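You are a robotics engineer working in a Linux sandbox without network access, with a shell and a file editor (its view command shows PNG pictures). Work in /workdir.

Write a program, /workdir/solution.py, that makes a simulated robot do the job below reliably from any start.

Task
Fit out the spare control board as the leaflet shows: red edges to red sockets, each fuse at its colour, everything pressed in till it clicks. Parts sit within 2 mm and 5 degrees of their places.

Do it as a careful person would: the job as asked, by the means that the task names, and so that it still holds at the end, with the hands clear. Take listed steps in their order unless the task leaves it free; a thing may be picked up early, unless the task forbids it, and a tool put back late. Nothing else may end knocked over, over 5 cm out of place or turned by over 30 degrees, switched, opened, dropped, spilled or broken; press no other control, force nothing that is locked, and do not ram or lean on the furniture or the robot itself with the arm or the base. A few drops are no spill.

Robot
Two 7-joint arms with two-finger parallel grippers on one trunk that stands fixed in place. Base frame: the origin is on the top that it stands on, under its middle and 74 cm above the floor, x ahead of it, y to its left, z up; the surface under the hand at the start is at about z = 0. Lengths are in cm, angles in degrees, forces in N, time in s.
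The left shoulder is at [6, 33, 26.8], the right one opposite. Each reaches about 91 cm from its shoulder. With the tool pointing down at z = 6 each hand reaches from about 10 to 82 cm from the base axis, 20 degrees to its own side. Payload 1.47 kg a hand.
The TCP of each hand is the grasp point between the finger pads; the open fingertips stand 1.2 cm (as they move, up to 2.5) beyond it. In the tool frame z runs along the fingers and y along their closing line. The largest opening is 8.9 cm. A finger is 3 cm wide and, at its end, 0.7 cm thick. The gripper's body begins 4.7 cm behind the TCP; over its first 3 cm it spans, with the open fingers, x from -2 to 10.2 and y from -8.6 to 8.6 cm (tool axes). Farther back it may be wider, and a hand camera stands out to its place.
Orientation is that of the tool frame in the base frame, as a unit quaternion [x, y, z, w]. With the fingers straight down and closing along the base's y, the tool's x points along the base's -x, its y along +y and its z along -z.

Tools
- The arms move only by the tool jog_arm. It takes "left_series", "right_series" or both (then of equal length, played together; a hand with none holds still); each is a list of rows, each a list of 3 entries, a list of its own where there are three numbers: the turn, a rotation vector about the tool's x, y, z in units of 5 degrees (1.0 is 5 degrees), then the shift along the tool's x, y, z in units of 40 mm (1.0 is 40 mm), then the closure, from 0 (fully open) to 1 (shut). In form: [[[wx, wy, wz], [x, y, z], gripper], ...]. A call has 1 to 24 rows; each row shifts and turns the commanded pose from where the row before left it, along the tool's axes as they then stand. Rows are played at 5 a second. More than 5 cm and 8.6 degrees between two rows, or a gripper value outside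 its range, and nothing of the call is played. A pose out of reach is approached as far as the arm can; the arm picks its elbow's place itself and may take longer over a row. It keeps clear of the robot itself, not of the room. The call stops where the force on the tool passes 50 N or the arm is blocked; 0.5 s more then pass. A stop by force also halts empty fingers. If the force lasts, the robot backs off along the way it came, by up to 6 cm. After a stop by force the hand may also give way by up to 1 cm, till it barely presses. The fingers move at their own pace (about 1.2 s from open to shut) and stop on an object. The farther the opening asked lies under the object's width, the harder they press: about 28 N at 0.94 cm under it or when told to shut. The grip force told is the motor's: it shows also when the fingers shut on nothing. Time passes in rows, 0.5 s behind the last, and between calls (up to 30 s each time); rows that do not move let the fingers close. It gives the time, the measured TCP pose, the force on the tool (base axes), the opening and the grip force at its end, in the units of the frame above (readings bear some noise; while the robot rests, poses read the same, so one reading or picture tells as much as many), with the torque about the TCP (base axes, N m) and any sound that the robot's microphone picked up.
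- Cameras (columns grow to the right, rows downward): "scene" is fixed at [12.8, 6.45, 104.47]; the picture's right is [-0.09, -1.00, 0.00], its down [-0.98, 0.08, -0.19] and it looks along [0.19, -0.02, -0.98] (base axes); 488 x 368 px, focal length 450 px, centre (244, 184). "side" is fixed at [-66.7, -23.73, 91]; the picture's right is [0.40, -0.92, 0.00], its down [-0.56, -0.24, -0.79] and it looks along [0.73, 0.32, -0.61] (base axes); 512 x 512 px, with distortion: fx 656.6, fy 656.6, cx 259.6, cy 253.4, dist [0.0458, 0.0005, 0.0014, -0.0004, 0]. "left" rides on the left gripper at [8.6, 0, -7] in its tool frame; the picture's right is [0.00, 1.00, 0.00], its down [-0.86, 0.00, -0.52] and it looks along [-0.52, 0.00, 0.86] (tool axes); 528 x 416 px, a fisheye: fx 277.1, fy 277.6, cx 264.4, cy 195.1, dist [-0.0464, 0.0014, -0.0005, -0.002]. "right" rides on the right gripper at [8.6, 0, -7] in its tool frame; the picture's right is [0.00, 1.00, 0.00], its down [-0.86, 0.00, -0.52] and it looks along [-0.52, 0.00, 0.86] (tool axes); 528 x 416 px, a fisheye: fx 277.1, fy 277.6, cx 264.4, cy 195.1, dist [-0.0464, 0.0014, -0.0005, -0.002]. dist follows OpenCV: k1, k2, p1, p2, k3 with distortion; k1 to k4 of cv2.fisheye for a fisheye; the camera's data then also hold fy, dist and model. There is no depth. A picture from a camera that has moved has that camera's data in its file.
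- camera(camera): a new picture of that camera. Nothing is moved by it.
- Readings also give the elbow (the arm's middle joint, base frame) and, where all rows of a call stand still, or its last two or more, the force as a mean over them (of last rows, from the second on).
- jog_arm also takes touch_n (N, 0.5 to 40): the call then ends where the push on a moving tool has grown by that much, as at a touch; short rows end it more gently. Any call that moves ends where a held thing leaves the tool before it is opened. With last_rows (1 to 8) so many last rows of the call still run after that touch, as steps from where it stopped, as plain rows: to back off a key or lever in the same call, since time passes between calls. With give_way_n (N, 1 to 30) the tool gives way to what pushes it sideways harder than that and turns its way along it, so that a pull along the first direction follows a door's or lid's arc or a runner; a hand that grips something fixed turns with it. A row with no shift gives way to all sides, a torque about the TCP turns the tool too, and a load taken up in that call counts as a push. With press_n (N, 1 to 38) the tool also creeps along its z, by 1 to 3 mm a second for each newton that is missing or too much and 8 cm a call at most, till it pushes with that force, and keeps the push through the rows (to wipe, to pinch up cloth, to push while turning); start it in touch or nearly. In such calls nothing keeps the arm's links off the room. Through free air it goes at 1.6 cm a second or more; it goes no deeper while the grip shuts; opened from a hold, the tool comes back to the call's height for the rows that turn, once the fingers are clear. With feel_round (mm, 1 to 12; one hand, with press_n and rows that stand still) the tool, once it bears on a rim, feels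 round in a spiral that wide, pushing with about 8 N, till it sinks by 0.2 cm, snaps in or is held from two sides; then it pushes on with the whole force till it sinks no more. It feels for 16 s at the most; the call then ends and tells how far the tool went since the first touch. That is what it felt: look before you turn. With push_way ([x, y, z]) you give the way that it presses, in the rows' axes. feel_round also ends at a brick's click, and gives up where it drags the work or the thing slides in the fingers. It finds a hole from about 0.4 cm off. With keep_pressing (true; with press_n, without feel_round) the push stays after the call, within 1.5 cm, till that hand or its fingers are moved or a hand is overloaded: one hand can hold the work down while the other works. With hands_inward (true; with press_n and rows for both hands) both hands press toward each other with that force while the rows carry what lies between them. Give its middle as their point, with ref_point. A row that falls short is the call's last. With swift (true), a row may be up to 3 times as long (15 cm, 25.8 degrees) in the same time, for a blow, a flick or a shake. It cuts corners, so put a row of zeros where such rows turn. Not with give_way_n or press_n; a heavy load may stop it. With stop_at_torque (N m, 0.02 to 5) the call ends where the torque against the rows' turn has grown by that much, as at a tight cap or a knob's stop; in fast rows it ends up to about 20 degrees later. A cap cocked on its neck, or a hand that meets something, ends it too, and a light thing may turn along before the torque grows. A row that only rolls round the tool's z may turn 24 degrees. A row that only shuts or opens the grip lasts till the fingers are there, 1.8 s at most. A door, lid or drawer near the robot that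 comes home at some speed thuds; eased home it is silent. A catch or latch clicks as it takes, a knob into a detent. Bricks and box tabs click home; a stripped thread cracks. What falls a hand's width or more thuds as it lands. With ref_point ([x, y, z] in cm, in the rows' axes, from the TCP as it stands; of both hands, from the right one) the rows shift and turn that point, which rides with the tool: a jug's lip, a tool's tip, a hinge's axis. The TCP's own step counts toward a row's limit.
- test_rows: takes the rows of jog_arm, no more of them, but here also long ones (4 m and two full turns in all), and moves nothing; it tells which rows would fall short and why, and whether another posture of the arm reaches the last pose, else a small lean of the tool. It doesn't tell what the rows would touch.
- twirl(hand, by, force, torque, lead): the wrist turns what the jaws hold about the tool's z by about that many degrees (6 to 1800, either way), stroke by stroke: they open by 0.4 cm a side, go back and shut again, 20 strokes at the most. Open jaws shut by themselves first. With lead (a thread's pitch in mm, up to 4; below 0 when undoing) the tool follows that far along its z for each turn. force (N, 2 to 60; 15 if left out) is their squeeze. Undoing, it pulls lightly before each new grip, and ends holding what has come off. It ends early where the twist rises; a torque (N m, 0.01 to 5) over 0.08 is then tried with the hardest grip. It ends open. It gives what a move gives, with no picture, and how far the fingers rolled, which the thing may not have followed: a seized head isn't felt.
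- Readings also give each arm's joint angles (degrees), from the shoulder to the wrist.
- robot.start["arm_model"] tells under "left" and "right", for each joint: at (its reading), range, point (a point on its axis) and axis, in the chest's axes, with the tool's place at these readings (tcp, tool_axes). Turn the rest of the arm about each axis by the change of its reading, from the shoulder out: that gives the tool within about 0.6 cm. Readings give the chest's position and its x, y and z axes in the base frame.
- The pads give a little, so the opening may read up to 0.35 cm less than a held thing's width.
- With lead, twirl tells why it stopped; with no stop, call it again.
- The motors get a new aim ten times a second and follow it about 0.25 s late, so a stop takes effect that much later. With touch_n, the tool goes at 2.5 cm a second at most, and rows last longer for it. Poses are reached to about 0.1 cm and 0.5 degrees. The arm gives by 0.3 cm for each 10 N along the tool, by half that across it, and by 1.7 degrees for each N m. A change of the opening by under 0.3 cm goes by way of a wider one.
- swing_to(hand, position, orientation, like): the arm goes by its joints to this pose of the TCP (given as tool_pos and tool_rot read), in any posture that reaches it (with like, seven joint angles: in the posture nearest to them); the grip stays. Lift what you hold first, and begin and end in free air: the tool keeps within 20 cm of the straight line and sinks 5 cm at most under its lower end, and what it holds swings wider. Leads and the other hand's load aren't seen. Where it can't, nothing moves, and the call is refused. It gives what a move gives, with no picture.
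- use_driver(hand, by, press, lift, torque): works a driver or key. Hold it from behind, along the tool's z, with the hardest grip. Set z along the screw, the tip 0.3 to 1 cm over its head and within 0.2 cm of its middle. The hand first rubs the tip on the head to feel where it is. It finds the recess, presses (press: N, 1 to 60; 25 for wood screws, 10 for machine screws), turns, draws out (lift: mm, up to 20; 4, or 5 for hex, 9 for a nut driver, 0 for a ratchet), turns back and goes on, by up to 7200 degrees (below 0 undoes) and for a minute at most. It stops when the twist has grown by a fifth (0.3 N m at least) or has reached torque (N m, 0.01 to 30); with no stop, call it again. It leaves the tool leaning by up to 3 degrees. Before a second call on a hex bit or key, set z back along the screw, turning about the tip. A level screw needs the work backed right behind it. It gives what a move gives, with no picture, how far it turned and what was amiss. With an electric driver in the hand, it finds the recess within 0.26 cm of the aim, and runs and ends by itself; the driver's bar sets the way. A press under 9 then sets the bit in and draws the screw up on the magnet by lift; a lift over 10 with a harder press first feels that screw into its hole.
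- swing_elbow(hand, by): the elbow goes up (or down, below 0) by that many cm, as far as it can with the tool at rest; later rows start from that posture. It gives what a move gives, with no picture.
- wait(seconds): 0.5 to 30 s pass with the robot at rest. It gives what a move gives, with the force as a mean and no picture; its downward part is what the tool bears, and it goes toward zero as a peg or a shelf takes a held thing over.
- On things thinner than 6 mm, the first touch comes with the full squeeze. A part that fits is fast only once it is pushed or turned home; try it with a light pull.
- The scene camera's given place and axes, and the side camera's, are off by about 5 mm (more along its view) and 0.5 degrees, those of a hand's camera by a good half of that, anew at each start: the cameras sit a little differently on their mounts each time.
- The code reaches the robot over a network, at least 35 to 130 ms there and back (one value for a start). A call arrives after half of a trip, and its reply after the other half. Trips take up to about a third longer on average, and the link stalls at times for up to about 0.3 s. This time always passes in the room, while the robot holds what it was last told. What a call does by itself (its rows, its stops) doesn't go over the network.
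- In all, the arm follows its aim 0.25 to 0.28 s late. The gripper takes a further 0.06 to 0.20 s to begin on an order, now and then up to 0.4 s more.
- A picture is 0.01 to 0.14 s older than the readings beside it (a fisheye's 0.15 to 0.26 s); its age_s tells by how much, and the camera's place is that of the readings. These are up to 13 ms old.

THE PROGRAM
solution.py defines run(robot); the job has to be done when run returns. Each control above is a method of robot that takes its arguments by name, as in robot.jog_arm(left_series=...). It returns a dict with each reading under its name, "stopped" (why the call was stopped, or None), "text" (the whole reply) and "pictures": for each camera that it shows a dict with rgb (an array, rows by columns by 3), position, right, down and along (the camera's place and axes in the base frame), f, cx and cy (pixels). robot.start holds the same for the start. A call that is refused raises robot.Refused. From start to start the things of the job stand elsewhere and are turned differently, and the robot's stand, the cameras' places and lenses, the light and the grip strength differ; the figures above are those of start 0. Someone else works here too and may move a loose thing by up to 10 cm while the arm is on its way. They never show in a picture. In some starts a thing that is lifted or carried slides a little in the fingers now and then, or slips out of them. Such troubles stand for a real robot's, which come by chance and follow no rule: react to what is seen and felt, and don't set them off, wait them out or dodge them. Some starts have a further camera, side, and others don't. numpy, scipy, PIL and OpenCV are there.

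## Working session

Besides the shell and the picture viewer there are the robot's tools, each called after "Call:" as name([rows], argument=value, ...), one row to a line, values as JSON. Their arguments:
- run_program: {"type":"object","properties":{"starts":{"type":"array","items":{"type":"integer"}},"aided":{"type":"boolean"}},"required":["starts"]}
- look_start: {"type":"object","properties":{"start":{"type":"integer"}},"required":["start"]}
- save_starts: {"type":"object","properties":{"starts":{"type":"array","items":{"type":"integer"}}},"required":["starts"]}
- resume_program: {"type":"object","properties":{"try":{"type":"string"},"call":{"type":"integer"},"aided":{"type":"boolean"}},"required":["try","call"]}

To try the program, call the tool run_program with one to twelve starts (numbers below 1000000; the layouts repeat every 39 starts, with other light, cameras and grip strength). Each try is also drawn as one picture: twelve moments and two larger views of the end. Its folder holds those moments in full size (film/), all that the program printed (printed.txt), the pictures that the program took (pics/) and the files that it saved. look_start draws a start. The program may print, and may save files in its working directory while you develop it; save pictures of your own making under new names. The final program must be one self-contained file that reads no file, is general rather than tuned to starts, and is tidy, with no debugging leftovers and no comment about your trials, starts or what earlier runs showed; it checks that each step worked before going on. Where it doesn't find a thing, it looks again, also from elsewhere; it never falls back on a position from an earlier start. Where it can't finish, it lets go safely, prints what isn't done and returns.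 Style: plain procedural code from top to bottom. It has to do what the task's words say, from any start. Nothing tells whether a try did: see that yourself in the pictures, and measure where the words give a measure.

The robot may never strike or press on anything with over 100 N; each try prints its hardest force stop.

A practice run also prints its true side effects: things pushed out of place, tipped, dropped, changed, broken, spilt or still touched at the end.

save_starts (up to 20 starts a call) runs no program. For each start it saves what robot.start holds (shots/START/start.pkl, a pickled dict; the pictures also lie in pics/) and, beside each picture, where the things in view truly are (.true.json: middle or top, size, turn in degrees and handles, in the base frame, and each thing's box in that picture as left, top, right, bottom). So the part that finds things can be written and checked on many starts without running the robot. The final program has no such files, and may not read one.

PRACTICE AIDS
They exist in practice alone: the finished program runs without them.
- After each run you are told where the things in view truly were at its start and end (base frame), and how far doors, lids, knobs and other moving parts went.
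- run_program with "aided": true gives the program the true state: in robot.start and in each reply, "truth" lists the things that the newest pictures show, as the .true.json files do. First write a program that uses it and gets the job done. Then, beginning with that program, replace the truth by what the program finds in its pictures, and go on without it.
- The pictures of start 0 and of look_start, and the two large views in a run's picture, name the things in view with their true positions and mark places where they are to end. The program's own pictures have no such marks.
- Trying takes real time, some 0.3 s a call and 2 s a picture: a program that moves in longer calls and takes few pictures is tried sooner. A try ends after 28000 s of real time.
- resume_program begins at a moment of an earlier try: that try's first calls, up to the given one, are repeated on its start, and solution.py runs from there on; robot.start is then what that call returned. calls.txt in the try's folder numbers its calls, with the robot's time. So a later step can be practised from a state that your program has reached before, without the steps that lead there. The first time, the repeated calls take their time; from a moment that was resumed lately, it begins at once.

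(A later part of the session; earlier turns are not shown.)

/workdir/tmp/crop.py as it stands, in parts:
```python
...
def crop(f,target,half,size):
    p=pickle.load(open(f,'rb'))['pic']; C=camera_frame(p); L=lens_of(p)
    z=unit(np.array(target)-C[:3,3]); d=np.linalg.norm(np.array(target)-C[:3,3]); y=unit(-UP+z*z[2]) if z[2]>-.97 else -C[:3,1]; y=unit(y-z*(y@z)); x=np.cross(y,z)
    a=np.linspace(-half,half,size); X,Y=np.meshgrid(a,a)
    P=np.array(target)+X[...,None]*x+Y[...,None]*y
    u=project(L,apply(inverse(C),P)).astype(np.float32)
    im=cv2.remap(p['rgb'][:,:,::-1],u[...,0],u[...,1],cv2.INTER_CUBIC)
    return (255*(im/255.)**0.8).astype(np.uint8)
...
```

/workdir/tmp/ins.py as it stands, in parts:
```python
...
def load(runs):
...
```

View /workdir/tmp/m.png

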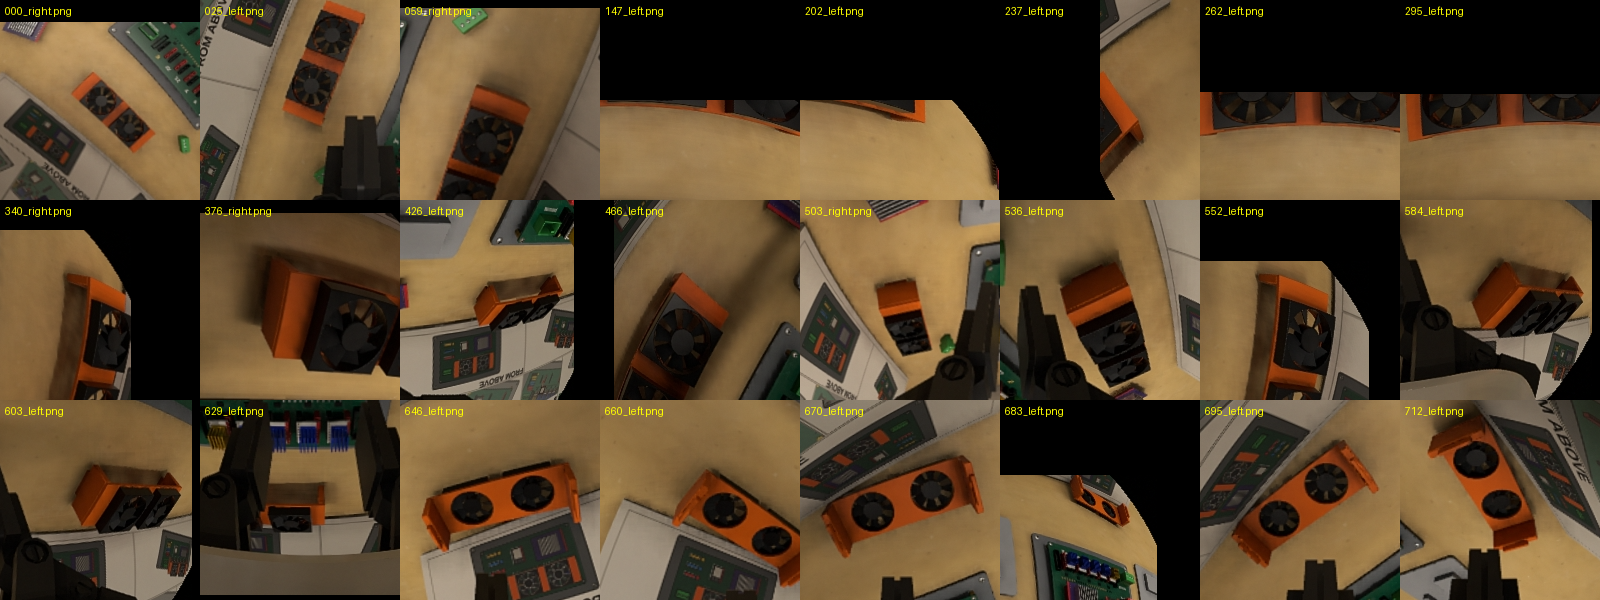

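Call:
save_starts(starts=[1001])

```text
shots/1001: start.pkl, pics/000_scene.true.json, pics/000_right.true.json, pics/000_left.true.json, pics/000_side.true.json
```

```bash
cd /workdir && python - <<'E'
from PIL import Image, ImageDraw
import glob,re,json,numpy as np
fs=sorted(glob.glob('/workdir/runs/034_start1001/pics/*.png'),key=lambda f:int(f.split('/')[-1].split('_')[0]))
fs=[f for f in fs if 600<=int(f.split('/')[-1].split('_')[0])<=651]
print(len(fs))
w,h=396,312
W=Image.new('RGB',(w*4,h*((len(fs)+3)//4)))
for i,f in enumerate(fs):
    im=Image.open(f).convert('RGB').resize((w,h)); ImageDraw.Draw(im).text((5,5),f.split('/')[-1],fill='yellow')
    W.paste(im,(w*(i%4),h*(i//4)))
    j=json.load(open(f[:-3]+'json')); print(f.split('/')[-1],np.round(j['position'],1),np.round(j['along'],2))
W.save('/workdir/tmp/m.png')
E
awk '$2>1000 && $2<1135' runs/034_start1001/calls.txt | awk '{printf "%s:%d:%s ", $1,$2,substr($4,1,1)}'
```

```text
11
603_left.png [22.  -0.6 14.8] [ 0.43 -0.29 -0.85]
605_left.png [21.8 -0.5 11.6] [ 0.44 -0.3  -0.85]
620_left.png [29.1 27.4 15.2] [ 0.37 -0.37 -0.85]
622_left.png [29.1 27.4 13.6] [ 0.37 -0.36 -0.85]
629_left.png [29.2 27.4 16.8] [ 0.37 -0.36 -0.85]
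633_left.png [49.2 11.6 16.3] [-0.29 -0.32 -0.9 ]
635_left.png [49.1 11.7 13.2] [-0.3  -0.33 -0.9 ]
644_left.png [42.4  8.5 30. ] [-0.  0. -1.]
646_left.png [36.4 13.  19.6] [ 0.27 -0.67 -0.7 ]
649_left.png [54.1  6.6 19.6] [-0.63 -0.35 -0.7 ]
651_left.png [50.3 11.1 19.5] [-0.44 -0.57 -0.69]
545:1000:s 546:1002:s 547:1003:j 548:1005:j 549:1005:c 550:1008:j 551:1008:c 552:1010:j 553:1011:j 554:1014:j 555:1016:s 556:1017:s 557:1019:s 558:1020:s 559:1022:s 560:1023:s 561:1025:s 562:1027:s 563:1027:s 564:1029:j 565:1030:c 566:1032:j 567:1033:c 568:1035:j 569:1037:j 570:1054:j 571:1055:j 572:1057:j 573:1059:j 574:1060:c 575:1063:s 576:1065:j 577:1066:j 578:1067:c 579:1069:j 580:1070:c 581:1071:j 582:1073:j 583:1076:j 584:1078:s 585:1080:j 586:1081:j 587:1083:s 588:1084:c 589:1086:s 590:1087:c 591:1088:s 592:1090:s 593:1091:c 594:1107:s 595:1108:c 596:1110:s 597:1112:s 598:1113:c 599:1131:s 600:1132:s 601:1133:c 
```

View /workdir/tmp/m.png

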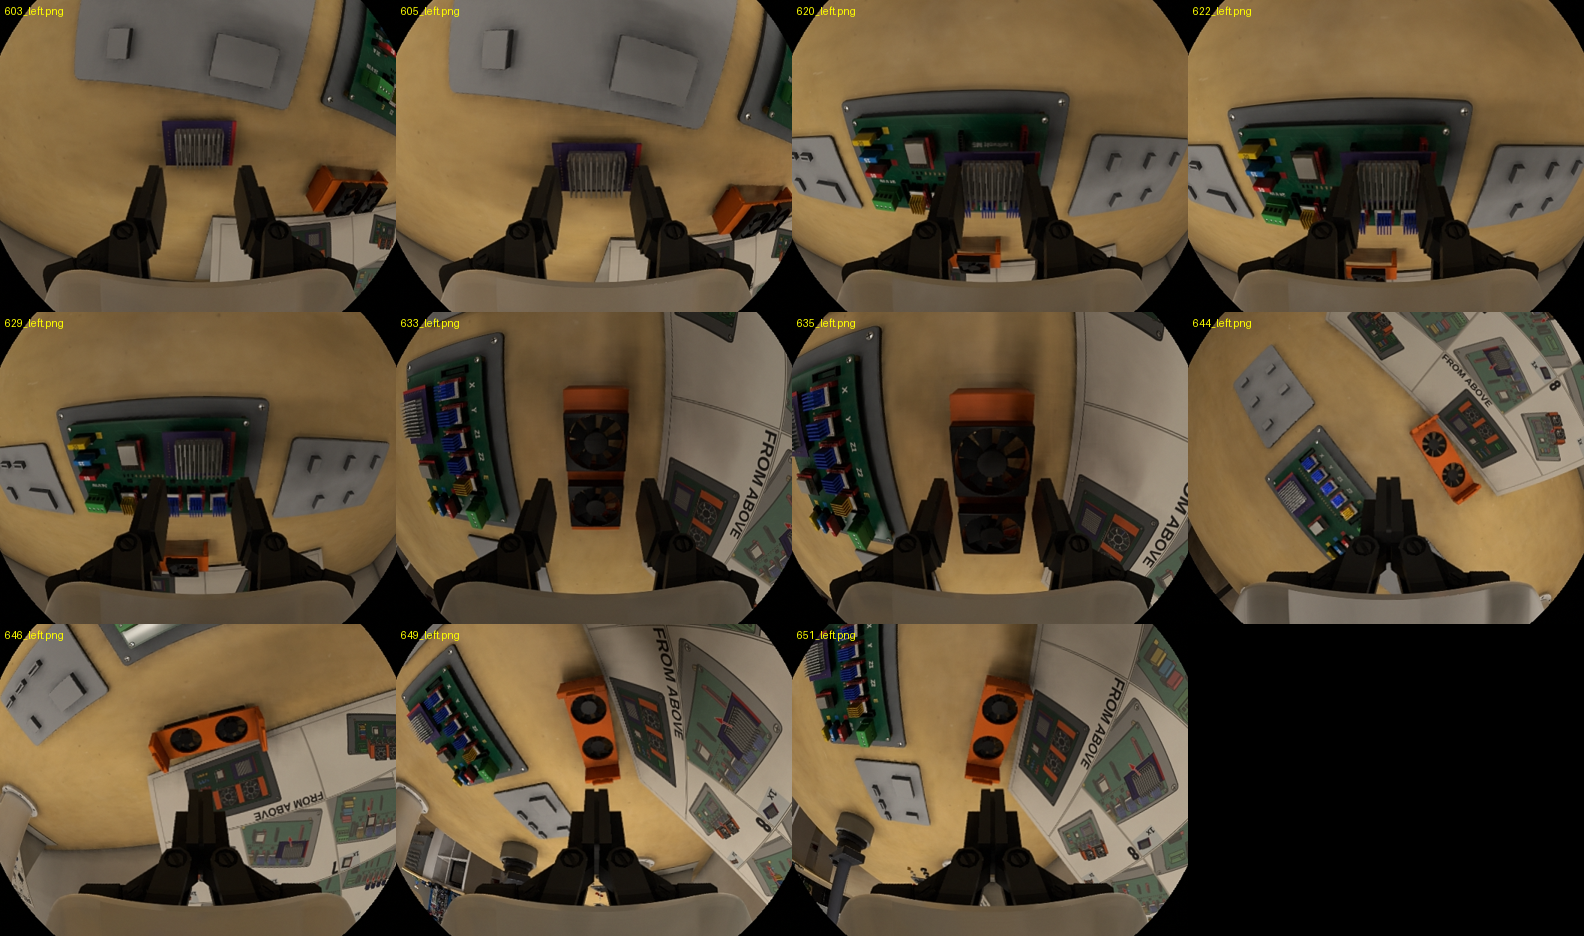

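```bash
cd /workdir && cp -r src src_ctx13 && cp solution.py tmp/solution_034.py && sed -n 1,62p src/models.py && cat tmp/lab2.py mk.py && cat src/x4.py src/x5.py src/x7.py
```

```text
# ---------------------------------------------------------------- the things, as boxes (cm)
# Each part has its origin under its middle at the tips of its pins, with its red edge toward -x.
# The board's x runs to the right as seen from its front, its y toward the leaflet.

COLOURS = {
    "blue": (0.14, 0.2, 0.7), "gold": (0.7, 0.47, 0.06), "sky": (0.13, 0.42, 0.72), "yellow": (0.8, 0.65, 0.1),
    "red": (0.68, 0.14, 0.14), "green": (0.2, 0.58, 0.25), "plug": (0.12, 0.4, 0.15), "purple": (0.25, 0.17, 0.45),
    "orange": (0.7, 0.28, 0.07), "white": (0.7, 0.7, 0.68), "black": (0.1, 0.1, 0.1), "steel": (0.65, 0.65, 0.65),
    "pin": (0.55, 0.4, 0.15), "solder": (0.7, 0.6, 0.35), "red hole": (0.25, 0.03, 0.03),
    "black hole": (0.03, 0.03, 0.03), "chip": (0.16, 0.16, 0.16), "pcb": (0.1, 0.32, 0.2),
    "rust": (0.4, 0.16, 0.05), "shade": (0.2, 0.2, 0.2), "plate": (0.38, 0.39, 0.41),
    "grey": (0.56, 0.56, 0.57), "paper": (0.72, 0.7, 0.66)}
SIGNS = np.array([[x, y, z] for x in (0, 1) for y in (0, 1) for z in (0, 1)])
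PITCH, PLATE_TOP, PCB_TOP, SOCKET_TOP = 0.254, 0.6, 1.56, 2.39
DRIVER_XS = (-5.7, -3.6, -1.5, 0.6, 2.7)
FUSE_YS = (-0.8, -2.4, -4.0)
DRIVERS = {"axis driver": "blue", "extruder driver": "gold"}
FUSES = {"red": "red fuse", "sky": "blue fuse", "yellow": "yellow fuse"}
# The board's pin sockets: (colour, x, y, pins).
SOCKETS = ([(colour, x + side, 2.5, 8) for x in DRIVER_XS for colour, side in (("red", -0.635), ("black", 0.635))]
           + [("red", -6.2, -2.6, 13), ("black", -1.6, -2.6, 10), ("red", 0.81, -2.6, 7), ("black", 2.59, -2.6, 7)])


def block(material, x, y, width, depth, z0, z1):
    return (material, x - width / 2, x + width / 2, y - depth / 2, y + depth / 2, z0, z1)


def solid(*sizes):
    return block("", *sizes)


def spaced(count, pitch):
    return (np.arange(count) - (count - 1) / 2) * pitch


def ring(material, x, y, width, depth, wall, z0, z1):
    return ([block(material, x + side * (width - wall) / 2, y, wall, depth, z0, z1) for side in (-1, 1)]
            + [block(material, x, y + side * (depth - wall) / 2, width, wall, z0, z1) for side in (-1, 1)])


def module_boxes(colour, width, depth, edge, row_x, pins):
    """A small circuit board with a red edge, standing on a red and a black row of pins."""
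    boxes = [block(colour, 0, 0, width, depth, 0.85, 1.0), block("red", (edge - width) / 2, 0, edge, depth, 1.0, 1.005)]
    for material, x, count in zip(("red", "black"), (-row_x, row_x), pins):
        boxes.append(block(material, x, 0, 0.24, count * PITCH - 0.01, 0.6, 0.85))
        for y in spaced(count, PITCH):
            boxes += [block("pin", x, y, 0.045, 0.045, 0, 0.6), block("solder", x, y, 0.08, 0.08, 1.0, 1.03)]
    return boxes


def heatsink_boxes(colour, floor, width, depth, top, fins):
    return ([block(floor, 0, 0, width, depth, 1.0, 1.29)]
            + [block(colour, x, 0, 0.094, depth, 1.29, top) for x in spaced(fins, (width - 0.094) / (fins - 1))])


def board_boxes():
    boxes = [block("plate", 0.11, 0, 19.92, 13.14, 0, 0.58), block("pcb", 0.11, 0, 16.42, 10.45, 1.4, PCB_TOP),
             block("shade", 0.11, 0, 16, 10, 0.58, 1.4)]
    for colour, x, y, pins in SOCKETS:
        length = pins * PITCH + 0.135
        boxes += ring(colour, x, y, 0.39, length, 0.08, PCB_TOP, SOCKET_TOP)
        boxes += [block(colour, x, y + rib, 0.38, 0.06, PCB_TOP, SOCKET_TOP - 0.07) for rib in spaced(pins - 1, PITCH)]
exec(open('/workdir/tmp/lab.py').read())
def pics(run):
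    return [f for f in sorted(glob.glob(f'/workdir/runs/{run}/pics/*.png'),key=lambda f:int(os.path.basename(f).split('_')[0])) if not os.path.basename(f).startswith('000')]
def restore(run,n):
    d=pickle.load(open(f'/workdir/runs/{run}/v{n:03d}.pkl','rb')); s=int(run.split('start')[1])
    if state.get('run')!=run:
        f=f'/workdir/runs/{run}/start.pkl'
        if os.path.exists(f):
            state.clear(); state.update(state_defaults,readings=pickle.load(open(f,'rb')),random=np.random.default_rng(0),sightings={h:[] for h in HANDS},fingertips={}); state['arms']={h:read_arm_model(h) for h in HANDS}
        else: begin(s)
        state.update(run=run,active='left',setbacks=0,tried=[],hints=[])
    state.update({k:v for k,v in d['state'].items() if v is not None}); state['readings'].update(d['readings'])
    state['tool']={h:tool_pose(h) for h in HANDS}
    pic=dict(d['pic'],rgb=cv2.imread(pics(run)[n-1])[:,:,::-1].copy())
    if state.get('board') is not None: note_obstacles()
    return make_view(d['cam'],pic)
def closest(hand,q,other=None):
    arm=state['arms'][hand]; c=arm_balls(hand,q)[0]; r=arm['radii']; L=arm['links']; out={}
    def g(a,ra,b,rb): 
        d=np.linalg.norm(a[:,None]-b[None],axis=-1)-ra[:,None]-rb[None]; return round(d.min(),1)
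    out['trunk']=g(c,r,TRUNK_BALLS[:,:3],TRUNK_BALLS[:,3]); o=state['arms'][other_hand(hand)]['column']; out['ocol']=g(c,r,o[:,:3],o[:,3])
    o=arm['column']; out['col']=g(c[L>=4],r[L>=4],o[:,:3],o[:,3])
    for n,(a,b) in dict(l1=(L==1,L>=4),l2=(L==2,L>=5),l34=((L==3)|(L==4),L==6)).items(): out[n]=g(c[a],r[a],c[b],r[b])
    out['wall']=[round((box_distance(c,[w])-r).min(),1) for w in state['walls']]
    return out,tool_frames(hand,q)[0][:3,3].round(1)
def restate(run,n):
    d=pickle.load(open(f'/workdir/runs/{run}/v{n:03d}.pkl','rb'))
    state.clear(); state.update(state_defaults,readings=pickle.load(open(f'/workdir/runs/{run}/start.pkl','rb')),random=np.random.default_rng(0),sightings={h:[] for h in HANDS},fingertips={}); state['arms']={h:read_arm_model(h) for h in HANDS}
    state.update(run=run,active=d['cam'],setbacks=0,tried=[],hints=[])
    state.update({k:v for k,v in d['state'].items() if v is not None}); state['readings'].update(d['readings'])
    state['tool']={h:tool_pose(h) for h in HANDS}
    clear_map(); state['map']['weight']+=1; note_obstacles()
def put(hand,q): state['readings'][hand+'_joint angles']=list(q); state['tool'][hand]=tool_frames(hand,q)[0]
import sys,re
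FILES='head geom models arm motion vision views search parts grasp plan finding job'.split()
final='final' in sys.argv
src=''.join(open(f'/workdir/src/{f}.py').read().rstrip()+'\n\n\n' for f in FILES+([] if final else ['dev']+sys.argv[1:]))
if final: src=re.sub(r'^ *trace\(.*\)\n','',src,flags=re.M).rstrip()+'\n'
open('/workdir/solution.py','w').write(src); compile(src,'s','exec'); print(len(src.splitlines()),'lines')
def _run(robot):
    prepare(robot); views=first_look(); note_obstacles()
    state["parking"] = {hand: choose_parking(hand) for hand in HANDS}
    R=state['random']; state['low boxes'].append((state['board']@frame(None,[0,0,2]),np.array([55,36,2])))
    def err(h,G): return np.kron(np.eye(2),G[:3,:3].T)@deg(difference(state['tool'][h],G))
    def E(h,G): e=err(h,G); return ' '.join('%d'%round(x*100) for x in e[:3])+' a%.1f'%np.linalg.norm(e[3:])
    for h in HANDS:
        take_up(h)
        for i in range(4):
            T=frame(turn('z',R.uniform(0,360))@POINT_DOWN,apply(state['board'],[R.uniform(-8,8),R.uniform(-5,5),16]))
            q,c=find_postures(h,T,travel_balls(h),joints_of(other_hand(h)),1.5,16)[0]
            if not len(q) or not travel(h,T,q): continue
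            G=shifted(T,-5*UP); up=lambda z:shifted(G,z*UP)
            for name,opt in (('g30',{'give_way_n':30}),('g8t',{'give_way_n':8,'touch_n':12})):
                o=[]
                jog(h,shifted(T,np.r_[R.normal(0,.3,2),0])); t=state['readings']['clock']
                for z in (2.2,1.3,.9,.9,.9): jog(h,up(z),**opt); o.append(E(h,up(z)))
                jog(h,up(.5),step=.1,**opt); o.append('desc '+E(h,up(.5))); jog(h,up(0),step=.1,**opt); o.append(E(h,up(0)))
                jog(h,rest=1); o.append('rest '+E(h,up(0))); set_gap(h,2.0+(name=='g30')); o.append(E(h,up(0)))
                log('P',h[0],name,' | '.join(o),'%.0fs'%(state['readings']['clock']-t))
            jog(h,T)
def _run(robot):
    state.clear(); d=pickle.load(open('/workdir/runs/023_start37/v143.pkl','rb'))
    state.update(d['state']); state.update(robot=robot,readings=dict(pickle.load(open('/workdir/runs/023_start37/start.pkl','rb'))),clicked=0,closure={'left':1.0,'right':1.0})
    state['arms']={h:read_arm_model(h) for h in HANDS}; state['readings'].update(robot.start)
    state['tool']={h:tool_pose(h) for h in HANDS}; h='right'
    def tr():
        for c in ('side',):
            try: r=robot.camera(camera=c)
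            except Exception: continue
            th=r.get('truth'); th=th['things'] if isinstance(th,dict) else th
            print(c,[(t['centre'],t['yaw']) for t in th if t['name']=='leaflet' and t['centre'][1]>-40],joints_of(h).round())
    tr(); f=open('/workdir/runs/023_start37/swings.pkl','rb')
    while True:
        try: r=pickle.load(f)
        except EOFError: break
        if 1006<r['t0']<1007: swing(h,r['like']-[14,0,0,0,0,0,0]); tr()
        if 1008<r['t0']<1010:
            print(swing(h,r['like']-[14,0,0,0,0,0,0])); tr(); print(swing(h,r['like'])); tr(); print(swing(h,r['q0'])); tr(); print(swing(h,r['like'])); tr()
_sits=sits_true; _fit=fit_part; _pull=pull_out
def fit_part(kind,place,rim):
    DEV['redo']=not (kind=='axis driver' and place[0] in(-5.7,-1.5)) and kind not in('red fuse','fan bridge'); return _fit(kind,place,rim)
def sits_true(part,seat):
    r=_sits(part,seat); return r and not DEV['redo']
def pull_out(*a):
    if sys._getframe(1).f_code.co_name=='pick': DEV['redo']=False
    return _pull(*a)
import sys
```

```bash
cd /workdir && cat src/views.py src/motion.py
```

```text
# ---------------------------------------------------------------- taking pictures and calibrating the cameras

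TABLE_COLOUR = np.array([0.75, 0.6, 0.38])


def finger_tip(gap):
    """How far the fingertips stand beyond the TCP at this opening."""
    return np.sqrt(5.47 ** 2 - (gap / 2 - 0.9) ** 2) - 2.96


# Where the outline of the shut fingertips has its middle, as the hand's camera sees it.
SHUT_TIP = np.array([1.5, 0, finger_tip(0) - 0.14])


def finger_boxes(gap):
    tip, boxes = finger_tip(gap), []
    for side in (-1, 1):
        inner = side * gap / 2
        boxes += [("black", -1.6, 1.6, inner, inner + side * 0.62, tip - 4.0, tip),
                  ("black", -0.8, 0.8, inner, inner + side * 1.3, tip - 5.0, tip - 0.7),
                  ("black", -1.7, 1.7, inner, inner + side * 2.6, tip - 8.0, tip - 4.0)]
    return boxes


def light_of(rgb, usable):
    """Colour and strength of the light, judged by the bench top."""
    pixels = rgb[::4, ::4][usable[::4, ::4] > 0]
    red, green, blue = (pixels + 0.01).T
    wood = (red > 0.25) & (green / red > 0.62) & (green / red < 0.95) & (blue / green > 0.42) & (blue / green < 0.76)
    if wood.sum() < 50:
        return np.ones(3)
    bright = pixels[wood][red[wood] >= np.median(red[wood])]
    return np.median(bright, 0) / TABLE_COLOUR


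def robot_balls(camera):
    """Balls that cover the robot, without the wrist and hand that carry this camera."""
    balls = [TRUNK_BALLS]
    for hand in HANDS:
        arm = state["arms"][hand]
        moving = np.c_[arm_balls(hand, joints_of(hand))[0], arm["radii"]]
        balls += [arm["column"], moving[arm["links"] < (5 if hand == camera else 7)]]
    return np.vstack(balls)


def make_view(name, picture):
    rgb = picture["rgb"].astype(np.float32) / 255
    view = {"name": name, "lens": lens_of(picture), "rgb": rgb, "nominal": camera_frame(picture), "up": UP,
            "fingers": [], "usable": np.ones(rgb.shape[:2], np.float32)}
    view["camera"] = view["nominal"] @ state["mount"].get(name, np.eye(4))
    if name in HANDS:
        view["tool"] = view["nominal"] @ inverse(state["camera_in_tool"][name])
        view["gap"] = state["readings"][name + "_finger_gap"]
        view["fingers"] = [(make_model(finger_boxes(view["gap"])), view["tool"])]
        along = sample_rays(view, 1)
        view["usable"] = ((along[2] > 0.52) & (along[1] < 0.62 * along[2])).astype(np.float32)
    view["rgb"] = (rgb / light_of(rgb, view["usable"])).astype(np.float32)
    view["tint"] = tint_of(blur(view["rgb"], 0.7))
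    view["robot"] = robot_balls(name)
    return view


def look(hand, settle=0.7):
    time.sleep(settle)
    picture = state["robot"].camera(camera=hand)["pictures"][hand]
    view = make_view(hand, picture)
    state["tool"][hand] = view["tool"]
    trace("picture", picture, view)
    return view


def fit(model, T, views, levels, anchor=None, screens=(), pad=10):
    return refine(model, T, make_patches(views, model, T, pad, screens), levels, anchor)


def without_glare(colours):
    """Colours less their white part; glare hardly changes what is left."""
    return colours - colours.min(-1, keepdims=True)


MATT_BOARD = dict(MODELS["board"], colours=without_glare(MODELS["board"]["colours"]))


def matt(views):
    return [dict(view, rgb=without_glare(view["rgb"])) for view in views]


def calibrate():
    """Solves for the board's pose and the cameras' mounts from all sightings of the board and of the fingertips."""
    for _ in range(3):
        H, g = np.zeros((18, 18)), np.zeros(18)
        H[:6, :6] = firmness_of([5, 5, 0.04], [0.1, 0.1, 10])
        flat = frame(turn("z", heading(state["board"])), state["board"][:3, 3] * [1, 1, 0])
        g[:6] = H[:6, :6] @ difference(flat, state["board"])
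        for i, hand in enumerate(HANDS):
            own = np.s_[6 + 6 * i:12 + 6 * i]
            H[own, own] = firmness_of([0.25, 0.25, 0.55], 0.4)
            g[own] = H[own, own] @ difference(np.eye(4), state["mount"][hand])
            for nominal, seen, information in state["sightings"][hand]:
                camera = nominal @ state["mount"][hand]
                lever = np.cross(np.eye(3), state["board"][:3, 3] - camera[:3, 3])
                J = np.zeros((6, 18))
                J[:, :6] = np.eye(6)
                carried = np.block([[np.eye(3), -lever], [np.zeros((3, 3)), np.eye(3)]])
                J[:, own] = -carried @ np.kron(np.eye(2), camera[:3, :3])
                H += J.T @ information @ J
                g += J.T @ information @ difference(camera @ seen, state["board"])
            if hand in state["fingertips"]:
                ray = state["fingertips"][hand]
                tip = apply(inverse(state["camera_in_tool"][hand] @ state["mount"][hand]), SHUT_TIP)
                J = (np.eye(3) - np.outer(ray, ray)) @ np.hstack([np.eye(3), -np.cross(np.eye(3), tip)]) / 0.025
                H[own, own] += J.T @ J
                g[own] += J.T @ tip / 0.025
        step = np.linalg.solve(H, g)
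        state["board"] = nudged(state["board"], step[:6])
        for i, hand in enumerate(HANDS):
            state["mount"][hand] = state["mount"][hand] @ nudged(np.eye(4), step[6 + 6 * i:12 + 6 * i])


def sight_board(view):
    """Notes where the view shows the board, and how surely."""
    view["camera"] = view["nominal"] @ state["mount"][view["name"]]
    known, nearly_flat = state["board"], 10 * firmness_of([1, 1, 0.5], [0.4, 0.4, 2])
    T = fit(MATT_BOARD, known, matt([view]), [(COARSE, 5), (ROUGH, 4), (MEDIUM, 3)], (known, nearly_flat), pad=30)[0]
    T, _, H = fit(MODELS["board"], T, [view], [(MEDIUM, 3), (FINE, 6)], (known, firmness_of(0.3, 1.5)))
    ray = T[:3, 3] - view["camera"][:3, 3]
    distance = np.linalg.norm(ray)
    spread = (np.linalg.inv(H * 0.08 + firmness_of(5, 20))
              + np.linalg.inv(firmness_of(0.001 * distance, np.array([0.0125, 0.0125, 0.004]) * distance)))
    spread[:3, :3] += np.outer(ray, ray) * (0.0004 * distance) ** 2
    state["sightings"][view["name"]].append((view["nominal"], inverse(view["camera"]) @ T, np.linalg.inv(spread)))


def sight_fingertips(hand, views):
    """Notes in which direction the hand's camera sees the shut fingertips: they stay dark while all else changes."""
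    views = [view for view in views if view["name"] == hand and view["gap"] < 0.2]
    if len(views) < 3:
        return
    to_camera, step = inverse(state["camera_in_tool"][hand] @ state["mount"][hand]), 0.02
    ys, zs = np.arange(-2, 2, step), np.arange(-2, 1.5, step)
    points = grid([SHUT_TIP[0]], ys, finger_tip(0) + zs)[0].swapaxes(0, 1)
    pixels = project(views[0]["lens"], apply(to_camera, points)).astype(np.float32)
    images = [cv2.remap(view["rgb"].sum(2), pixels, None, cv2.INTER_LINEAR) for view in views]
    image = np.percentile(images, 70, axis=0)
    black, bright = np.percentile(image, [8, 80])
    dark = np.clip((0.7 * bright + 0.3 * black - image) / (0.4 * (bright - black) + 1e-6), 0, 1)
    across = dark[(zs > -0.9) & (zs < -0.5)].mean(0)
    middle = across @ ys / (across.sum() + 1e-6)
    if 1.1 < across.sum() * step < 1.35 and abs(middle) < 0.6:
        end = dark[(zs > -0.6) & (zs < 0.4)][:, np.abs(np.abs(ys - middle) - 0.33) < 0.15].sum(0).mean() * step - 0.6
        state["fingertips"][hand] = unit(apply(to_camera, [SHUT_TIP[0], middle, finger_tip(0) + end]))


# ---------------------------------------------------------------- moving the hands

FULL_GAP = 8.9


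def call(name, **arguments):
    reply = getattr(state["robot"], name)(**arguments)
    state["readings"].update(reply)
    state["tool"] = {hand: tool_pose(hand) for hand in HANDS}
    heard = str(reply.get("heard"))
    if "snap" in heard or "pop" in heard:
        state["clicked"] = heard.rfind("snap") > heard.rfind("pop")
    trace(name, arguments, reply)
    return reply


def tool_pose(hand):
    readings = state["readings"]
    return frame(Rotation.from_quat(readings[hand + "_tool_rot"]).as_matrix(), readings[hand + "_tool_pos"])


def rows_between(start, goal, closure, step):
    spin = rotation_vector(start[:3, :3].T @ goal[:3, :3])
    shift = goal[:3, 3] - start[:3, 3]
    count = max(1, int(np.ceil(max(np.linalg.norm(shift) / step, np.degrees(np.linalg.norm(spin)) / 6))))
    rows = []
    for i in range(count):
        rot = start[:3, :3] @ cv2.Rodrigues(spin * i / count)[0]
        rows.append([(np.degrees(spin) / count / 5).tolist(), (rot.T @ shift / count / 4).tolist(), closure])
    return rows


def jog(hand, *goals, step=1.0, rest=0, **options):
    """Leads the tool straight through the goals, then stands still for some rows; gives the last reply."""
    rows, start, closure = [], state["tool"][hand], state["closure"][hand]
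    for goal in goals:
        rows += rows_between(start, goal, closure, step)
        start = goal
    rows += [[[0, 0, 0], [0, 0, 0], closure]] * rest
    for i in range(0, len(rows), 24):
        reply = call("jog_arm", **{hand + "_series": rows[i:i + 24]}, **options)
        if reply["stopped"]:
            break
    return reply


def creep(hand, *goals, step=0.5, touch_n=6, rest=0):
    """A short, gentle move; with the tool set to give way it also ends closer to its goal."""
    return jog(hand, *goals, step=step, rest=rest, touch_n=touch_n, give_way_n=20)


def arrived(hand, goal):
    distance, angle = apart(state["tool"][hand], goal)
    return distance < 0.8 and angle < 3


def set_gap(hand, gap):
    state["closure"][hand] = float(np.clip(1 - gap / FULL_GAP, 0, 1))
    return jog(hand, rest=1)[hand + "_finger_gap"]


def swing(hand, posture, goal=None, depth=0):
    """One joint move to the posture; in halves where it is long, strays from the straight line, or is refused.

    A short piece that is still refused is jogged.
    Gives "there", "refused", "stopped", or "astray" if the arm took another posture.
    """
    start = joints_of(hand)
    poses = tool_frames(hand, np.linspace(start, posture, 9))
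    tips, goal = poses[:, :3, 3], poses[-1] if goal is None else goal
    stray = np.linalg.norm(tips - np.linspace(tips[0], tips[-1], 9), axis=1).max()
    if np.abs(posture - start).max() < 75 and stray < 12 and tips[:, 2].min() > min(tips[0, 2], tips[-1, 2]) - 3:
        try:
            reply = call("swing_to", hand=hand, position=goal[:3, 3].tolist(), like=posture.tolist(),
                         orientation=Rotation.from_matrix(goal[:3, :3]).as_quat().tolist())
            if reply["stopped"] or not arrived(hand, goal):
                return "stopped"
            meant, taken = arm_balls(hand, [posture, joints_of(hand)])
            return "there" if np.linalg.norm(meant - taken, axis=1).max() < 5 else "astray"
        except state["robot"].Refused:
            trace("refused", posture, "")
            pass
    if depth == 5:
        stopped = jog(hand, goal, step=2, touch_n=8)["stopped"]
        return "there" if arrived(hand, goal) else "stopped" if stopped else "refused"
    outcome = swing(hand, (start + posture) / 2, None, depth + 1)
    return swing(hand, posture, goal, depth + 1) if outcome == "there" else outcome


def travel(hand, goal, postures):
    """Brings the tool through free air to the goal, in the first of these postures that it can get to.

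    A part is carried low and well over the bench where there is such a way.
    """
    over_bench = (state["board"] @ frame(None, [0, -4, 0]), np.array([47, 24, 26]))
    for zone in [None] if state["held"][hand] is None else [over_bench, None]:
        for posture in postures[:4]:
            outcome = "refused"
            for passing in plan_path(hand, joints_of(hand), posture, zone) or []:
                outcome = swing(hand, passing, goal if passing is posture else None)
                if outcome != "there":
                    break
            trace("travel", (hand, posture, zone), outcome)
            if outcome == "stopped":
                jog(hand, shifted(state["tool"][hand], 3 * UP), touch_n=10)
                return False
            if outcome != "refused" and arrived(hand, goal):
                return True
    return False


def choose_parking(hand):
    """A folded posture, turned as far from the work as the room allows."""
    arm, best, least = state["arms"][hand], None, np.inf
    toward = state["board"][:3, 3] - arm["points"][0]
    facing = np.degrees(np.arctan2(toward[1], toward[0])) * arm["axes"][0, 2]
    work = [(state["board"] @ frame(None, [0, -2, 0]), np.array([36, 18, 60]))]
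    for shoulder, elbow in ((-15, 125), (-25, 145), (-35, 130), (-42, 152)):
        for way in (-1, 1):
            for roll in (-90, 0, 90, 160):
                q = np.tile([0.0, shoulder, 0, elbow, 0, 180 - shoulder - elbow, roll], (36, 1))
                q[:, 0] = np.clip(facing + way * 5 * np.arange(36), *EASY_RANGE[0])
                gaps = clearances(hand, q, [[0, 0, 0, 4.0]])[:, 1:].min(1)
                balls = arm_balls(hand, q)
                room = np.minimum(box_distance(balls, work)[:, arm["links"] >= 4].mean(1), 20)
                room += np.minimum(np.linalg.norm((balls - state["board"][:3, 3])[..., :2], axis=-1).min(1), 30)
                costs = (np.arange(36) / 4 - room + 4 * np.maximum(4 - gaps, 0)
                         + 4 * np.maximum(2.5 - np.minimum.accumulate(gaps), 0))
                if costs.min() < least:
                    best, least = q[costs.argmin()], costs.min()
    return best


def park(hand):
    posture = state["parking"][hand]
    pose = tool_frames(hand, posture)[0]
    return arrived(hand, pose) or travel(hand, pose, [posture] * 3)


def take_up(hand):
    """Makes this the working hand, and parks the other; if it stands in the other's way, it withdraws first."""
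    state["active"] = hand
    if not park(other_hand(hand)) and park(hand):
        park(other_hand(hand))
```

```bash
cd /workdir && cat tmp/lab.py tmp/ed.py; grep -n -A12 "^def make_model" src/models.py; sed -n '/^def clearances/,/^def find_postures/p;/^def travel_balls/,/^def plan_path/p' src/arm.py; cat runs/034_start1001/pics/746_left.json; echo; ls runs/034_start1001/pics | grep png | sort -n | head -30 | tr '\n' ' '; grep -n "WAISTS\|zone" src/{plan,grasp,job,finding}.py
```

```text
import os; os.environ['OMP_NUM_THREADS']=os.environ['OPENBLAS_NUM_THREADS']='1'
import sys,glob,pickle,time,json,re
for f in 'head geom models arm motion vision views search parts grasp plan finding job'.split():
    if os.path.exists(f'/workdir/src/{f}.py'): exec(compile(open(f'/workdir/src/{f}.py').read().replace('    if not slopes:\n','    result.update(colours=colours.reshape(-1,3),cover=cover,behind=behind,mask=mask,residual=residual)\n    if not slopes:\n'),f,'exec'))
cv2.setNumThreads(1)
def make_patch(view,model,T,pad,screens=()): return (make_patches([view],model,T,pad,screens) or [None])[0]
np.set_printoptions(precision=3,suppress=True,linewidth=200)
def trace(*a): pass
def deg(d): return np.r_[d[:3],np.degrees(d[3:])]
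TRUTH=pickle.load(open('/workdir/tmp/truth.pkl','rb'))
state_defaults={'wall margin':2.0}
def begin(s):
    st=pickle.load(open(f'/workdir/shots/{s%39 if not os.path.exists(f"/workdir/shots/{s}") else s}/start.pkl','rb')); state.clear()
    state.update(state_defaults,readings=dict(st),random=np.random.default_rng(0),mount={h:np.eye(4) for h in HANDS},held={h:None for h in HANDS},sightings={h:[] for h in HANDS},fingertips={},parts=[],holders=[])
    state['arms']={h:read_arm_model(h) for h in HANDS}
    state['camera_in_tool']={h:inverse(tool_pose(h))@camera_frame(st['pictures'][h]) for h in HANDS}
    return st
def load(f,mount=False):
    d=pickle.load(open(f,'rb')); c=d['cam']
    state['readings'][c+'_finger_gap']=d['gap']
    if 'readings' in d: state['readings'].update(d['readings'])
    else:
        for h in HANDS: state['readings'][h+'_joint angles']=[0,0,0,0,0,0,0]
    if mount: state['mount']=d['mount']
    state['camera_in_tool']=d['cit']
    v=make_view(c,d['pic']); v['file']=f; v['d']=d; return v
def show(model,T,patch,size=None):
    r=compare(model,T,patch,FINE,False) if patch else None
    if r is None: return (np.zeros((size,size*2,3),np.uint8))
    im=patch_layer(patch,1,2)[0]
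    syn=blur((r['cover']@r['colours']+(1-r['cover'].sum(2))[...,None]*r['behind']).astype(np.float32),.62)*r['mask']
    o=np.hstack([im,syn])
    o=(np.clip(o,0,1)**.8*255).astype(np.uint8)[:,:,::-1]
    if size:
        k=size/max(im.shape[:2]); o=cv2.resize(o,None,fx=k,fy=k,interpolation=cv2.INTER_CUBIC)[:size,:2*size]
        o=cv2.copyMakeBorder(o,0,size-o.shape[0],0,2*size-o.shape[1],0)
    return o
def sheet(ims,cols,out='/workdir/tmp/a.png'):
    ims=list(ims)
    while len(ims)%cols: ims.append(ims[0]*0)
    cv2.imwrite(out,np.vstack([np.hstack(ims[i:i+cols]) for i in range(0,len(ims),cols)]))
def u8(a): return (np.clip(a if a.ndim==3 else np.dstack([a]*3),0,1)*255).astype(np.uint8)[:,:,::-1].copy()
def scatter(xs,ys,size=420,label=''):
    im=np.full((size,size,3),255,np.uint8); xs=np.array(xs,float); ys=np.array(ys,float)
    f=lambda v:(v-v.min())/(np.ptp(v)+1e-9)*(size-40)+20
    for x,y in zip(f(xs),f(ys)): cv2.circle(im,(int(x),int(size-y)),2,(200,0,0),-1)
    cv2.putText(im,'%s x %.1f..%.1f y %.1f..%.1f'%(label,xs.min(),xs.max(),ys.min(),ys.max()),(4,12),0,.42,(0,0,0)); return im
def sub(f,a,b,n=1):
    s=open(f'/workdir/src/{f}.py').read(); assert s.count(a)>=1,(f,a); open(f'/workdir/src/{f}.py','w').write(s.replace(a,b) if n==0 else s.replace(a,b,n))
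def redef(f,name,text):
    import re
    s=open(f'/workdir/src/{f}.py').read(); m=re.search(r'^def %s\(.*?(?=^\S|\Z)'%name,s,re.S|re.M); assert m,name
    open(f'/workdir/src/{f}.py','w').write(s[:m.start()]+(text.strip('\n')+'\n\n\n' if text else '')+s[m.end():])
75:def make_model(boxes, solids=None):
76-    """A drawable model from rows of (material, x0, x1, y0, y1, z0, z1); solids are its coarser shape."""
77-    spans = np.array([box[1:] for box in boxes], float).reshape(-1, 3, 2)
78-    lo, hi = spans.min(2), spans.max(2)
79-    names = sorted({box[0] for box in boxes})
80-    coarse = np.array([box[1:] for box in solids or boxes], float).reshape(-1, 3, 2)
81-    return {"lo": lo, "hi": hi, "corners": lo[:, None] + SIGNS * (hi - lo)[:, None],
82-            "bounds": (lo.min(0), hi.max(0)), "names": names,
83-            "material": np.array([names.index(box[0]) for box in boxes]),
84-            "colours": np.array([COLOURS[name] for name in names], float),
85-            "centres": coarse.mean(2), "halves": np.ptp(coarse, axis=2) / 2}
86-
87-
88:def make_models():
89-    models = {}
90-    for kind, colour in DRIVERS.items():
91-        models[kind] = make_model(
92-            module_boxes("white", 1.51, 2.02, 0.2, 0.635, (8, 8)) + heatsink_boxes(colour, colour, 1.09, 1.38, 2.18, 5),
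93-            [solid(0, 0, 1.52, 2.03, 0.6, 1.0), solid(0, 0, 1.1, 1.4, 1.0, 2.2), solid(0, 0, 1.34, 1.86, 0, 0.6)])
94-    for colour, kind in FUSES.items():
95-        models[kind] = make_model(
96-            [block(colour, 0, 0, 1.88, 0.48, 0.64, 1.81)]
97-            + [block("steel", x, 0, 0.5, 0.07, 0, 0.64) for x in (-0.47, 0.47)],
98-            [solid(0, 0, 1.9, 0.5, 0.64, 1.82), solid(0, 0, 1.46, 0.08, 0, 0.64)])
99-    models["terminal block"] = make_model(
100-        [block("green", 0, 0, 2.28, 1.28, 0.9, 2.24), ("plug", -0.5, 1.05, -0.485, 0.485, 0, 0.9),
def clearances(hand, joints, extra=(), other=None):
    """Least gaps (cm) of the arm in these postures: from the bench and low things, from tall things, from the robot.

    extra holds further balls in the tool frame; other is the other arm's posture, if it counts.
    """
    arm = state["arms"][hand]
    joints = np.atleast_2d(joints)
    centres, radii, links = arm_balls(hand, joints), arm["radii"], arm["links"]
    if len(extra):
        extra = np.array(extra, float)
        tools = tool_frames(hand, joints)
        more = (tools[:, None, :3, :3] @ extra[:, :3, None])[..., 0] + tools[:, None, :3, 3]
        centres, radii = np.concatenate([centres, more], 1), np.r_[radii, extra[:, 3]]
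        links = np.r_[links, np.full(len(extra), 6)]
    below = centres[..., 2].copy()
    near = below - radii < 9
    below[near] = np.minimum(below[near], box_distance(centres[near], state["low boxes"]))
    own = [ball_gap(centres, radii, np.vstack([TRUNK_BALLS, state["arms"][other_hand(hand)]["column"]])) - 0.7,
           ball_gap(centres[:, links >= 4], radii[links >= 4], arm["column"]) - 1.2]
    for upper, lower in ((links == 1, links >= 4), (links == 2, links >= 5), ((links == 3) | (links == 4), links == 6)):
        between = np.linalg.norm(centres[:, upper, None] - centres[:, None, lower], axis=-1)
        own.append((between - radii[upper, None] - radii[lower]).min((1, 2)) - 1.5)
    if other is not None:
        name = other_hand(hand)
        balls = np.c_[arm_balls(name, other)[0], state["arms"][name]["radii"]]
        own.append(ball_gap(centres, radii, np.vstack([balls, np.r_[tool_frames(name, other)[0, :3, 3], 6.0]])) - 3)
    tall = (box_distance(centres, state["walls"]) - radii).min(1)
    return np.c_[(below - radii).min(1), tall - state["wall margin"], np.min(own, 0)]


def travel_balls(hand):
def travel_balls(hand):
    """Balls round the fingers and what they hold, for moves through free air."""
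    """Balls round the fingers and what they hold, for moves through free air."""
    half = state["readings"][hand + "_finger_gap"] / 2 + 0.4
    half = state["readings"][hand + "_finger_gap"] / 2 + 0.4
    balls = [[0, half, 0.8, 2.2], [0, -half, 0.8, 2.2]]
    balls = [[0, half, 0.8, 2.2], [0, -half, 0.8, 2.2]]
    part = state["held"][hand]
    part = state["held"][hand]
    if part is not None:
    if part is not None:
        lo, hi = MODELS[part["kind"]]["bounds"]
        lo, hi = MODELS[part["kind"]]["bounds"]
        radius = np.linalg.norm((hi - lo)[1:]) / 2 + 0.3
        radius = np.linalg.norm((hi - lo)[1:]) / 2 + 0.3
        for x in np.linspace(lo[0], hi[0], 5)[[1, 3]]:
        for x in np.linspace(lo[0], hi[0], 5)[[1, 3]]:
            balls.append(np.r_[apply(part["in_hand"], np.r_[x, (lo + hi)[1:] / 2]), radius])
            balls.append(np.r_[apply(part["in_hand"], np.r_[x, (lo + hi)[1:] / 2]), radius])
    return np.array(balls)
    return np.array(balls)




def posture_cost(hand, joints, gaps):
def posture_cost(hand, joints, gaps):
    """Low for postures with room to spare, far from the joints' limits, with the elbow up and nothing twisted."""
    """Low for postures with room to spare, far from the joints' limits, with the elbow up and nothing twisted."""
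    limits = state["arms"][hand]["range"]
    limits = state["arms"][hand]["range"]
    margins = np.minimum(joints - limits[:, 0], limits[:, 1] - joints)
    margins = np.minimum(joints - limits[:, 0], limits[:, 1] - joints)
    rot, shift = link_frames(hand, joints)
    rot, shift = link_frames(hand, joints)
    elbow = (rot[:, 3] @ state["arms"][hand]["points"][3] + shift[:, 3])[:, 2]
    elbow = (rot[:, 3] @ state["arms"][hand]["points"][3] + shift[:, 3])[:, 2]
    twisted = np.maximum(0, np.maximum(EASY_RANGE[:, 0] - joints, joints - EASY_RANGE[:, 1])).sum(1)
    twisted = np.maximum(0, np.maximum(EASY_RANGE[:, 0] - joints, joints - EASY_RANGE[:, 1])).sum(1)
    return ((np.maximum(0, 1 - margins / 25) ** 2).sum(1) * 4 + np.maximum(0, 1 - gaps.min(1) / 4) ** 2 * 4
    return ((np.maximum(0, 1 - margins / 25) ** 2).sum(1) * 4 + np.maximum(0, 1 - gaps.min(1) / 4) ** 2 * 4
            + np.maximum(0, 1 - np.abs(joints[:, 5]) / 25) ** 2 + twisted / 12
            + np.maximum(0, 1 - np.abs(joints[:, 5]) / 25) ** 2 + twisted / 12
            + (56 - elbow) / 15 + (joints[:, 4] / 110) ** 2 + (joints[:, 2] / 110) ** 2)
            + (56 - elbow) / 15 + (joints[:, 4] / 110) ** 2 + (joints[:, 2] / 110) ** 2)




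def find_postures(hand, goals, extra=(), other=None, least_gap=0.6, seeds=24):
def find_postures(hand, goals, extra=(), other=None, least_gap=0.6, seeds=24):
    """For each goal, the clear postures that reach it and their costs, best first."""
    arm = state["arms"][hand]
    goals = np.array(goals).reshape(-1, 4, 4)
    q = state["random"].normal([0, 10, 0, 110, 0, 50, 0], [35, 30, 40, 30, 55, 45, 130], (len(goals), seeds, 7))
    toward = goals[:, :3, 3] - 20 * goals[:, :3, 2] - arm["points"][0]
    q[..., 0] += (np.degrees(np.arctan2(toward[:, 1], toward[:, 0])) * arm["axes"][0, 2])[:, None]
    q[:, 0] = joints_of(hand)
    q = np.clip(q.reshape(-1, 7), arm["range"][:, 0], arm["range"][:, 1])
    q, good = solve_postures(hand, np.repeat(goals, seeds, 0), q)
    good &= joint_margin(hand, q) > 5
    cost = np.full(len(q), np.inf)
    if good.any():
        gaps = clearances(hand, q[good], extra, other)
        cost[good] = np.where(gaps.min(1) >= least_gap, posture_cost(hand, q[good], gaps), np.inf)
    found = []
    for postures, costs in zip(q.reshape(-1, seeds, 7), cost.reshape(-1, seeds)):
        order = np.argsort(costs)[:np.isfinite(costs).sum()]
        found.append((postures[order], costs[order]))
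    return found


def travel_gaps(hand, joints, zone):
    """Clearances for a move through free air; the edge of the zone, a box for the tool to stay in, counts as tall."""
    gaps = clearances(hand, joints, travel_balls(hand), joints_of(other_hand(hand)))
    if zone is not None:
        outside = box_distance(tool_frames(hand, joints)[:, :3, 3], [zone])
        gaps[:, 1] = np.minimum(gaps[:, 1], np.maximum(4.5 - outside, 0))
    return gaps


def way_is_clear(hand, start, goal, ends):
    """Whether a straight joint move keeps off everything; near the ends of its path it may be as close as they are."""
    postures, end_gaps, zone = ends
    q = np.linspace(start, goal, 3 + int(np.abs((goal - start) * JOINT_WEIGHTS).max() / 2))
    from_ends = np.linalg.norm((q[:, None] - postures) * JOINT_WEIGHTS, axis=-1)[..., None]
    needed = np.minimum([2.5, 2.5, 1.5], (end_gaps - 0.4 + from_ends / 15).min(1))
    return bool((travel_gaps(hand, q, zone) >= needed).all())


def grow_trees(hand, ends):
    """A chain of postures from one end to the other, found by growing a random tree from each; or None."""
    postures, random = ends[0], state["random"]
    trees = [[(q, None)] for q in postures]
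    for tree, tool in zip(trees, tool_frames(hand, postures)):
        for rise in (5, 12, 22):
            q, good = solve_postures(hand, shifted(tool, rise * UP), tree[-1][0])
            if good[0] and way_is_clear(hand, tree[-1][0], q[0], ends):
                tree.append((q[0], len(tree) - 1))
    lowest, highest = np.minimum(EASY_RANGE[:, 0], postures.min(0)), np.maximum(EASY_RANGE[:, 1], postures.max(0))
    for attempt in range(700):
        tree, target = trees[attempt % 2], trees[1 - attempt % 2]
        if attempt >= 1:
            aim = postures[0] + (postures[1] - postures[0]) * random.uniform() + random.normal(0, 15 + attempt / 12, 7)
            aim = np.clip(aim, lowest, highest)
            near = int(np.argmin([np.linalg.norm((q - aim) * JOINT_WEIGHTS) for q, _ in tree]))
            step = aim - tree[near][0]
            aim = tree[near][0] + step * min(1, 50 / np.linalg.norm(step * JOINT_WEIGHTS))
            if not way_is_clear(hand, tree[near][0], aim, ends):
                continue
            tree.append((aim, near))
        near = int(np.argmin([np.linalg.norm((q - tree[-1][0]) * JOINT_WEIGHTS) for q, _ in target]))
        if way_is_clear(hand, tree[-1][0], target[near][0], ends):
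            halves = [[], []]
            for half, nodes, index in zip(halves, (tree, target), (len(tree) - 1, near)):
                while index is not None:
                    posture, index = nodes[index]
                    half.append(posture)
            return halves[attempt % 2][::-1] + halves[1 - attempt % 2]
    return None


def plan_path(hand, start, goal, zone):
{"position": [51.47, 63.46, 22.5], "right": [0.8918, -0.4526, 0.0014], "down": [-0.3877, -0.7623, 0.5184], "along": [-0.2335, -0.4627, -0.8552], "f": 277.1, "cx": 264.4, "cy": 195.1, "fy": 277.6, "dist": [-0.0464, 0.0014, -0.0005, -0.002], "model": "fisheye", "age_s": 0.165}
000_left.png 000_right.png 000_scene.png 000_side.png 002_left.png 004_right.png 010_left.png 014_left.png 017_left.png 020_left.png 023_left.png 025_left.png 032_right.png 034_right.png 039_right.png 047_right.png 050_right.png 053_right.png 056_right.png 059_right.png 062_right.png 064_right.png 069_right.png 074_left.png 080_left.png 083_left.png 092_left.png 094_left.png 100_left.png 105_left.png src/plan.py:137:    if kind not in WAISTS:
src/plan.py:140:    givers = with_hands(find_grasps(kind, [start], (-20, WAISTS[kind])), [part["pose"]])
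src/plan.py:142:        grasps = find_grasps(kind, [place_among(kind, seat, others)], (WAISTS[kind] - 0.13, 20), True)
src/plan.py:193:    if kind in WAISTS:
src/plan.py:194:        ways.append((with_hands(find_grasps(kind, [rest], (-20, WAISTS[kind]))[:1], []), 4))
src/grasp.py:103:def find_grasps(kind, places, zone=(-20, 20), pressing=False):
src/grasp.py:106:    zone gives the heights, on the part, between which the fingers have to stay.
src/grasp.py:114:        centres = np.vstack([model["centres"][wider], (zone[0] - 20) * UP, (zone[1] + 20) * UP])
src/grasp.py:120:        if not len(angles) or (axis == 2 and zone[1] < 20):
```

```bash
cd /workdir && python - <<'E'
from PIL import Image
W=Image.new('RGB',(1500,600))
for i,(n,b) in enumerate([(762,(190,90,340,350)),(811,(190,100,340,360)),(746,(190,70,380,230))]):
    im=Image.open(f'runs/034_start1001/pics/{n}_left.png').crop(b); s=min(500/im.width,600/im.height); W.paste(im.resize((int(im.width*s),int(im.height*s)),Image.LANCZOS),(500*i,0))
W.save('tmp/m.png')
E
```

```text
(no output)
```

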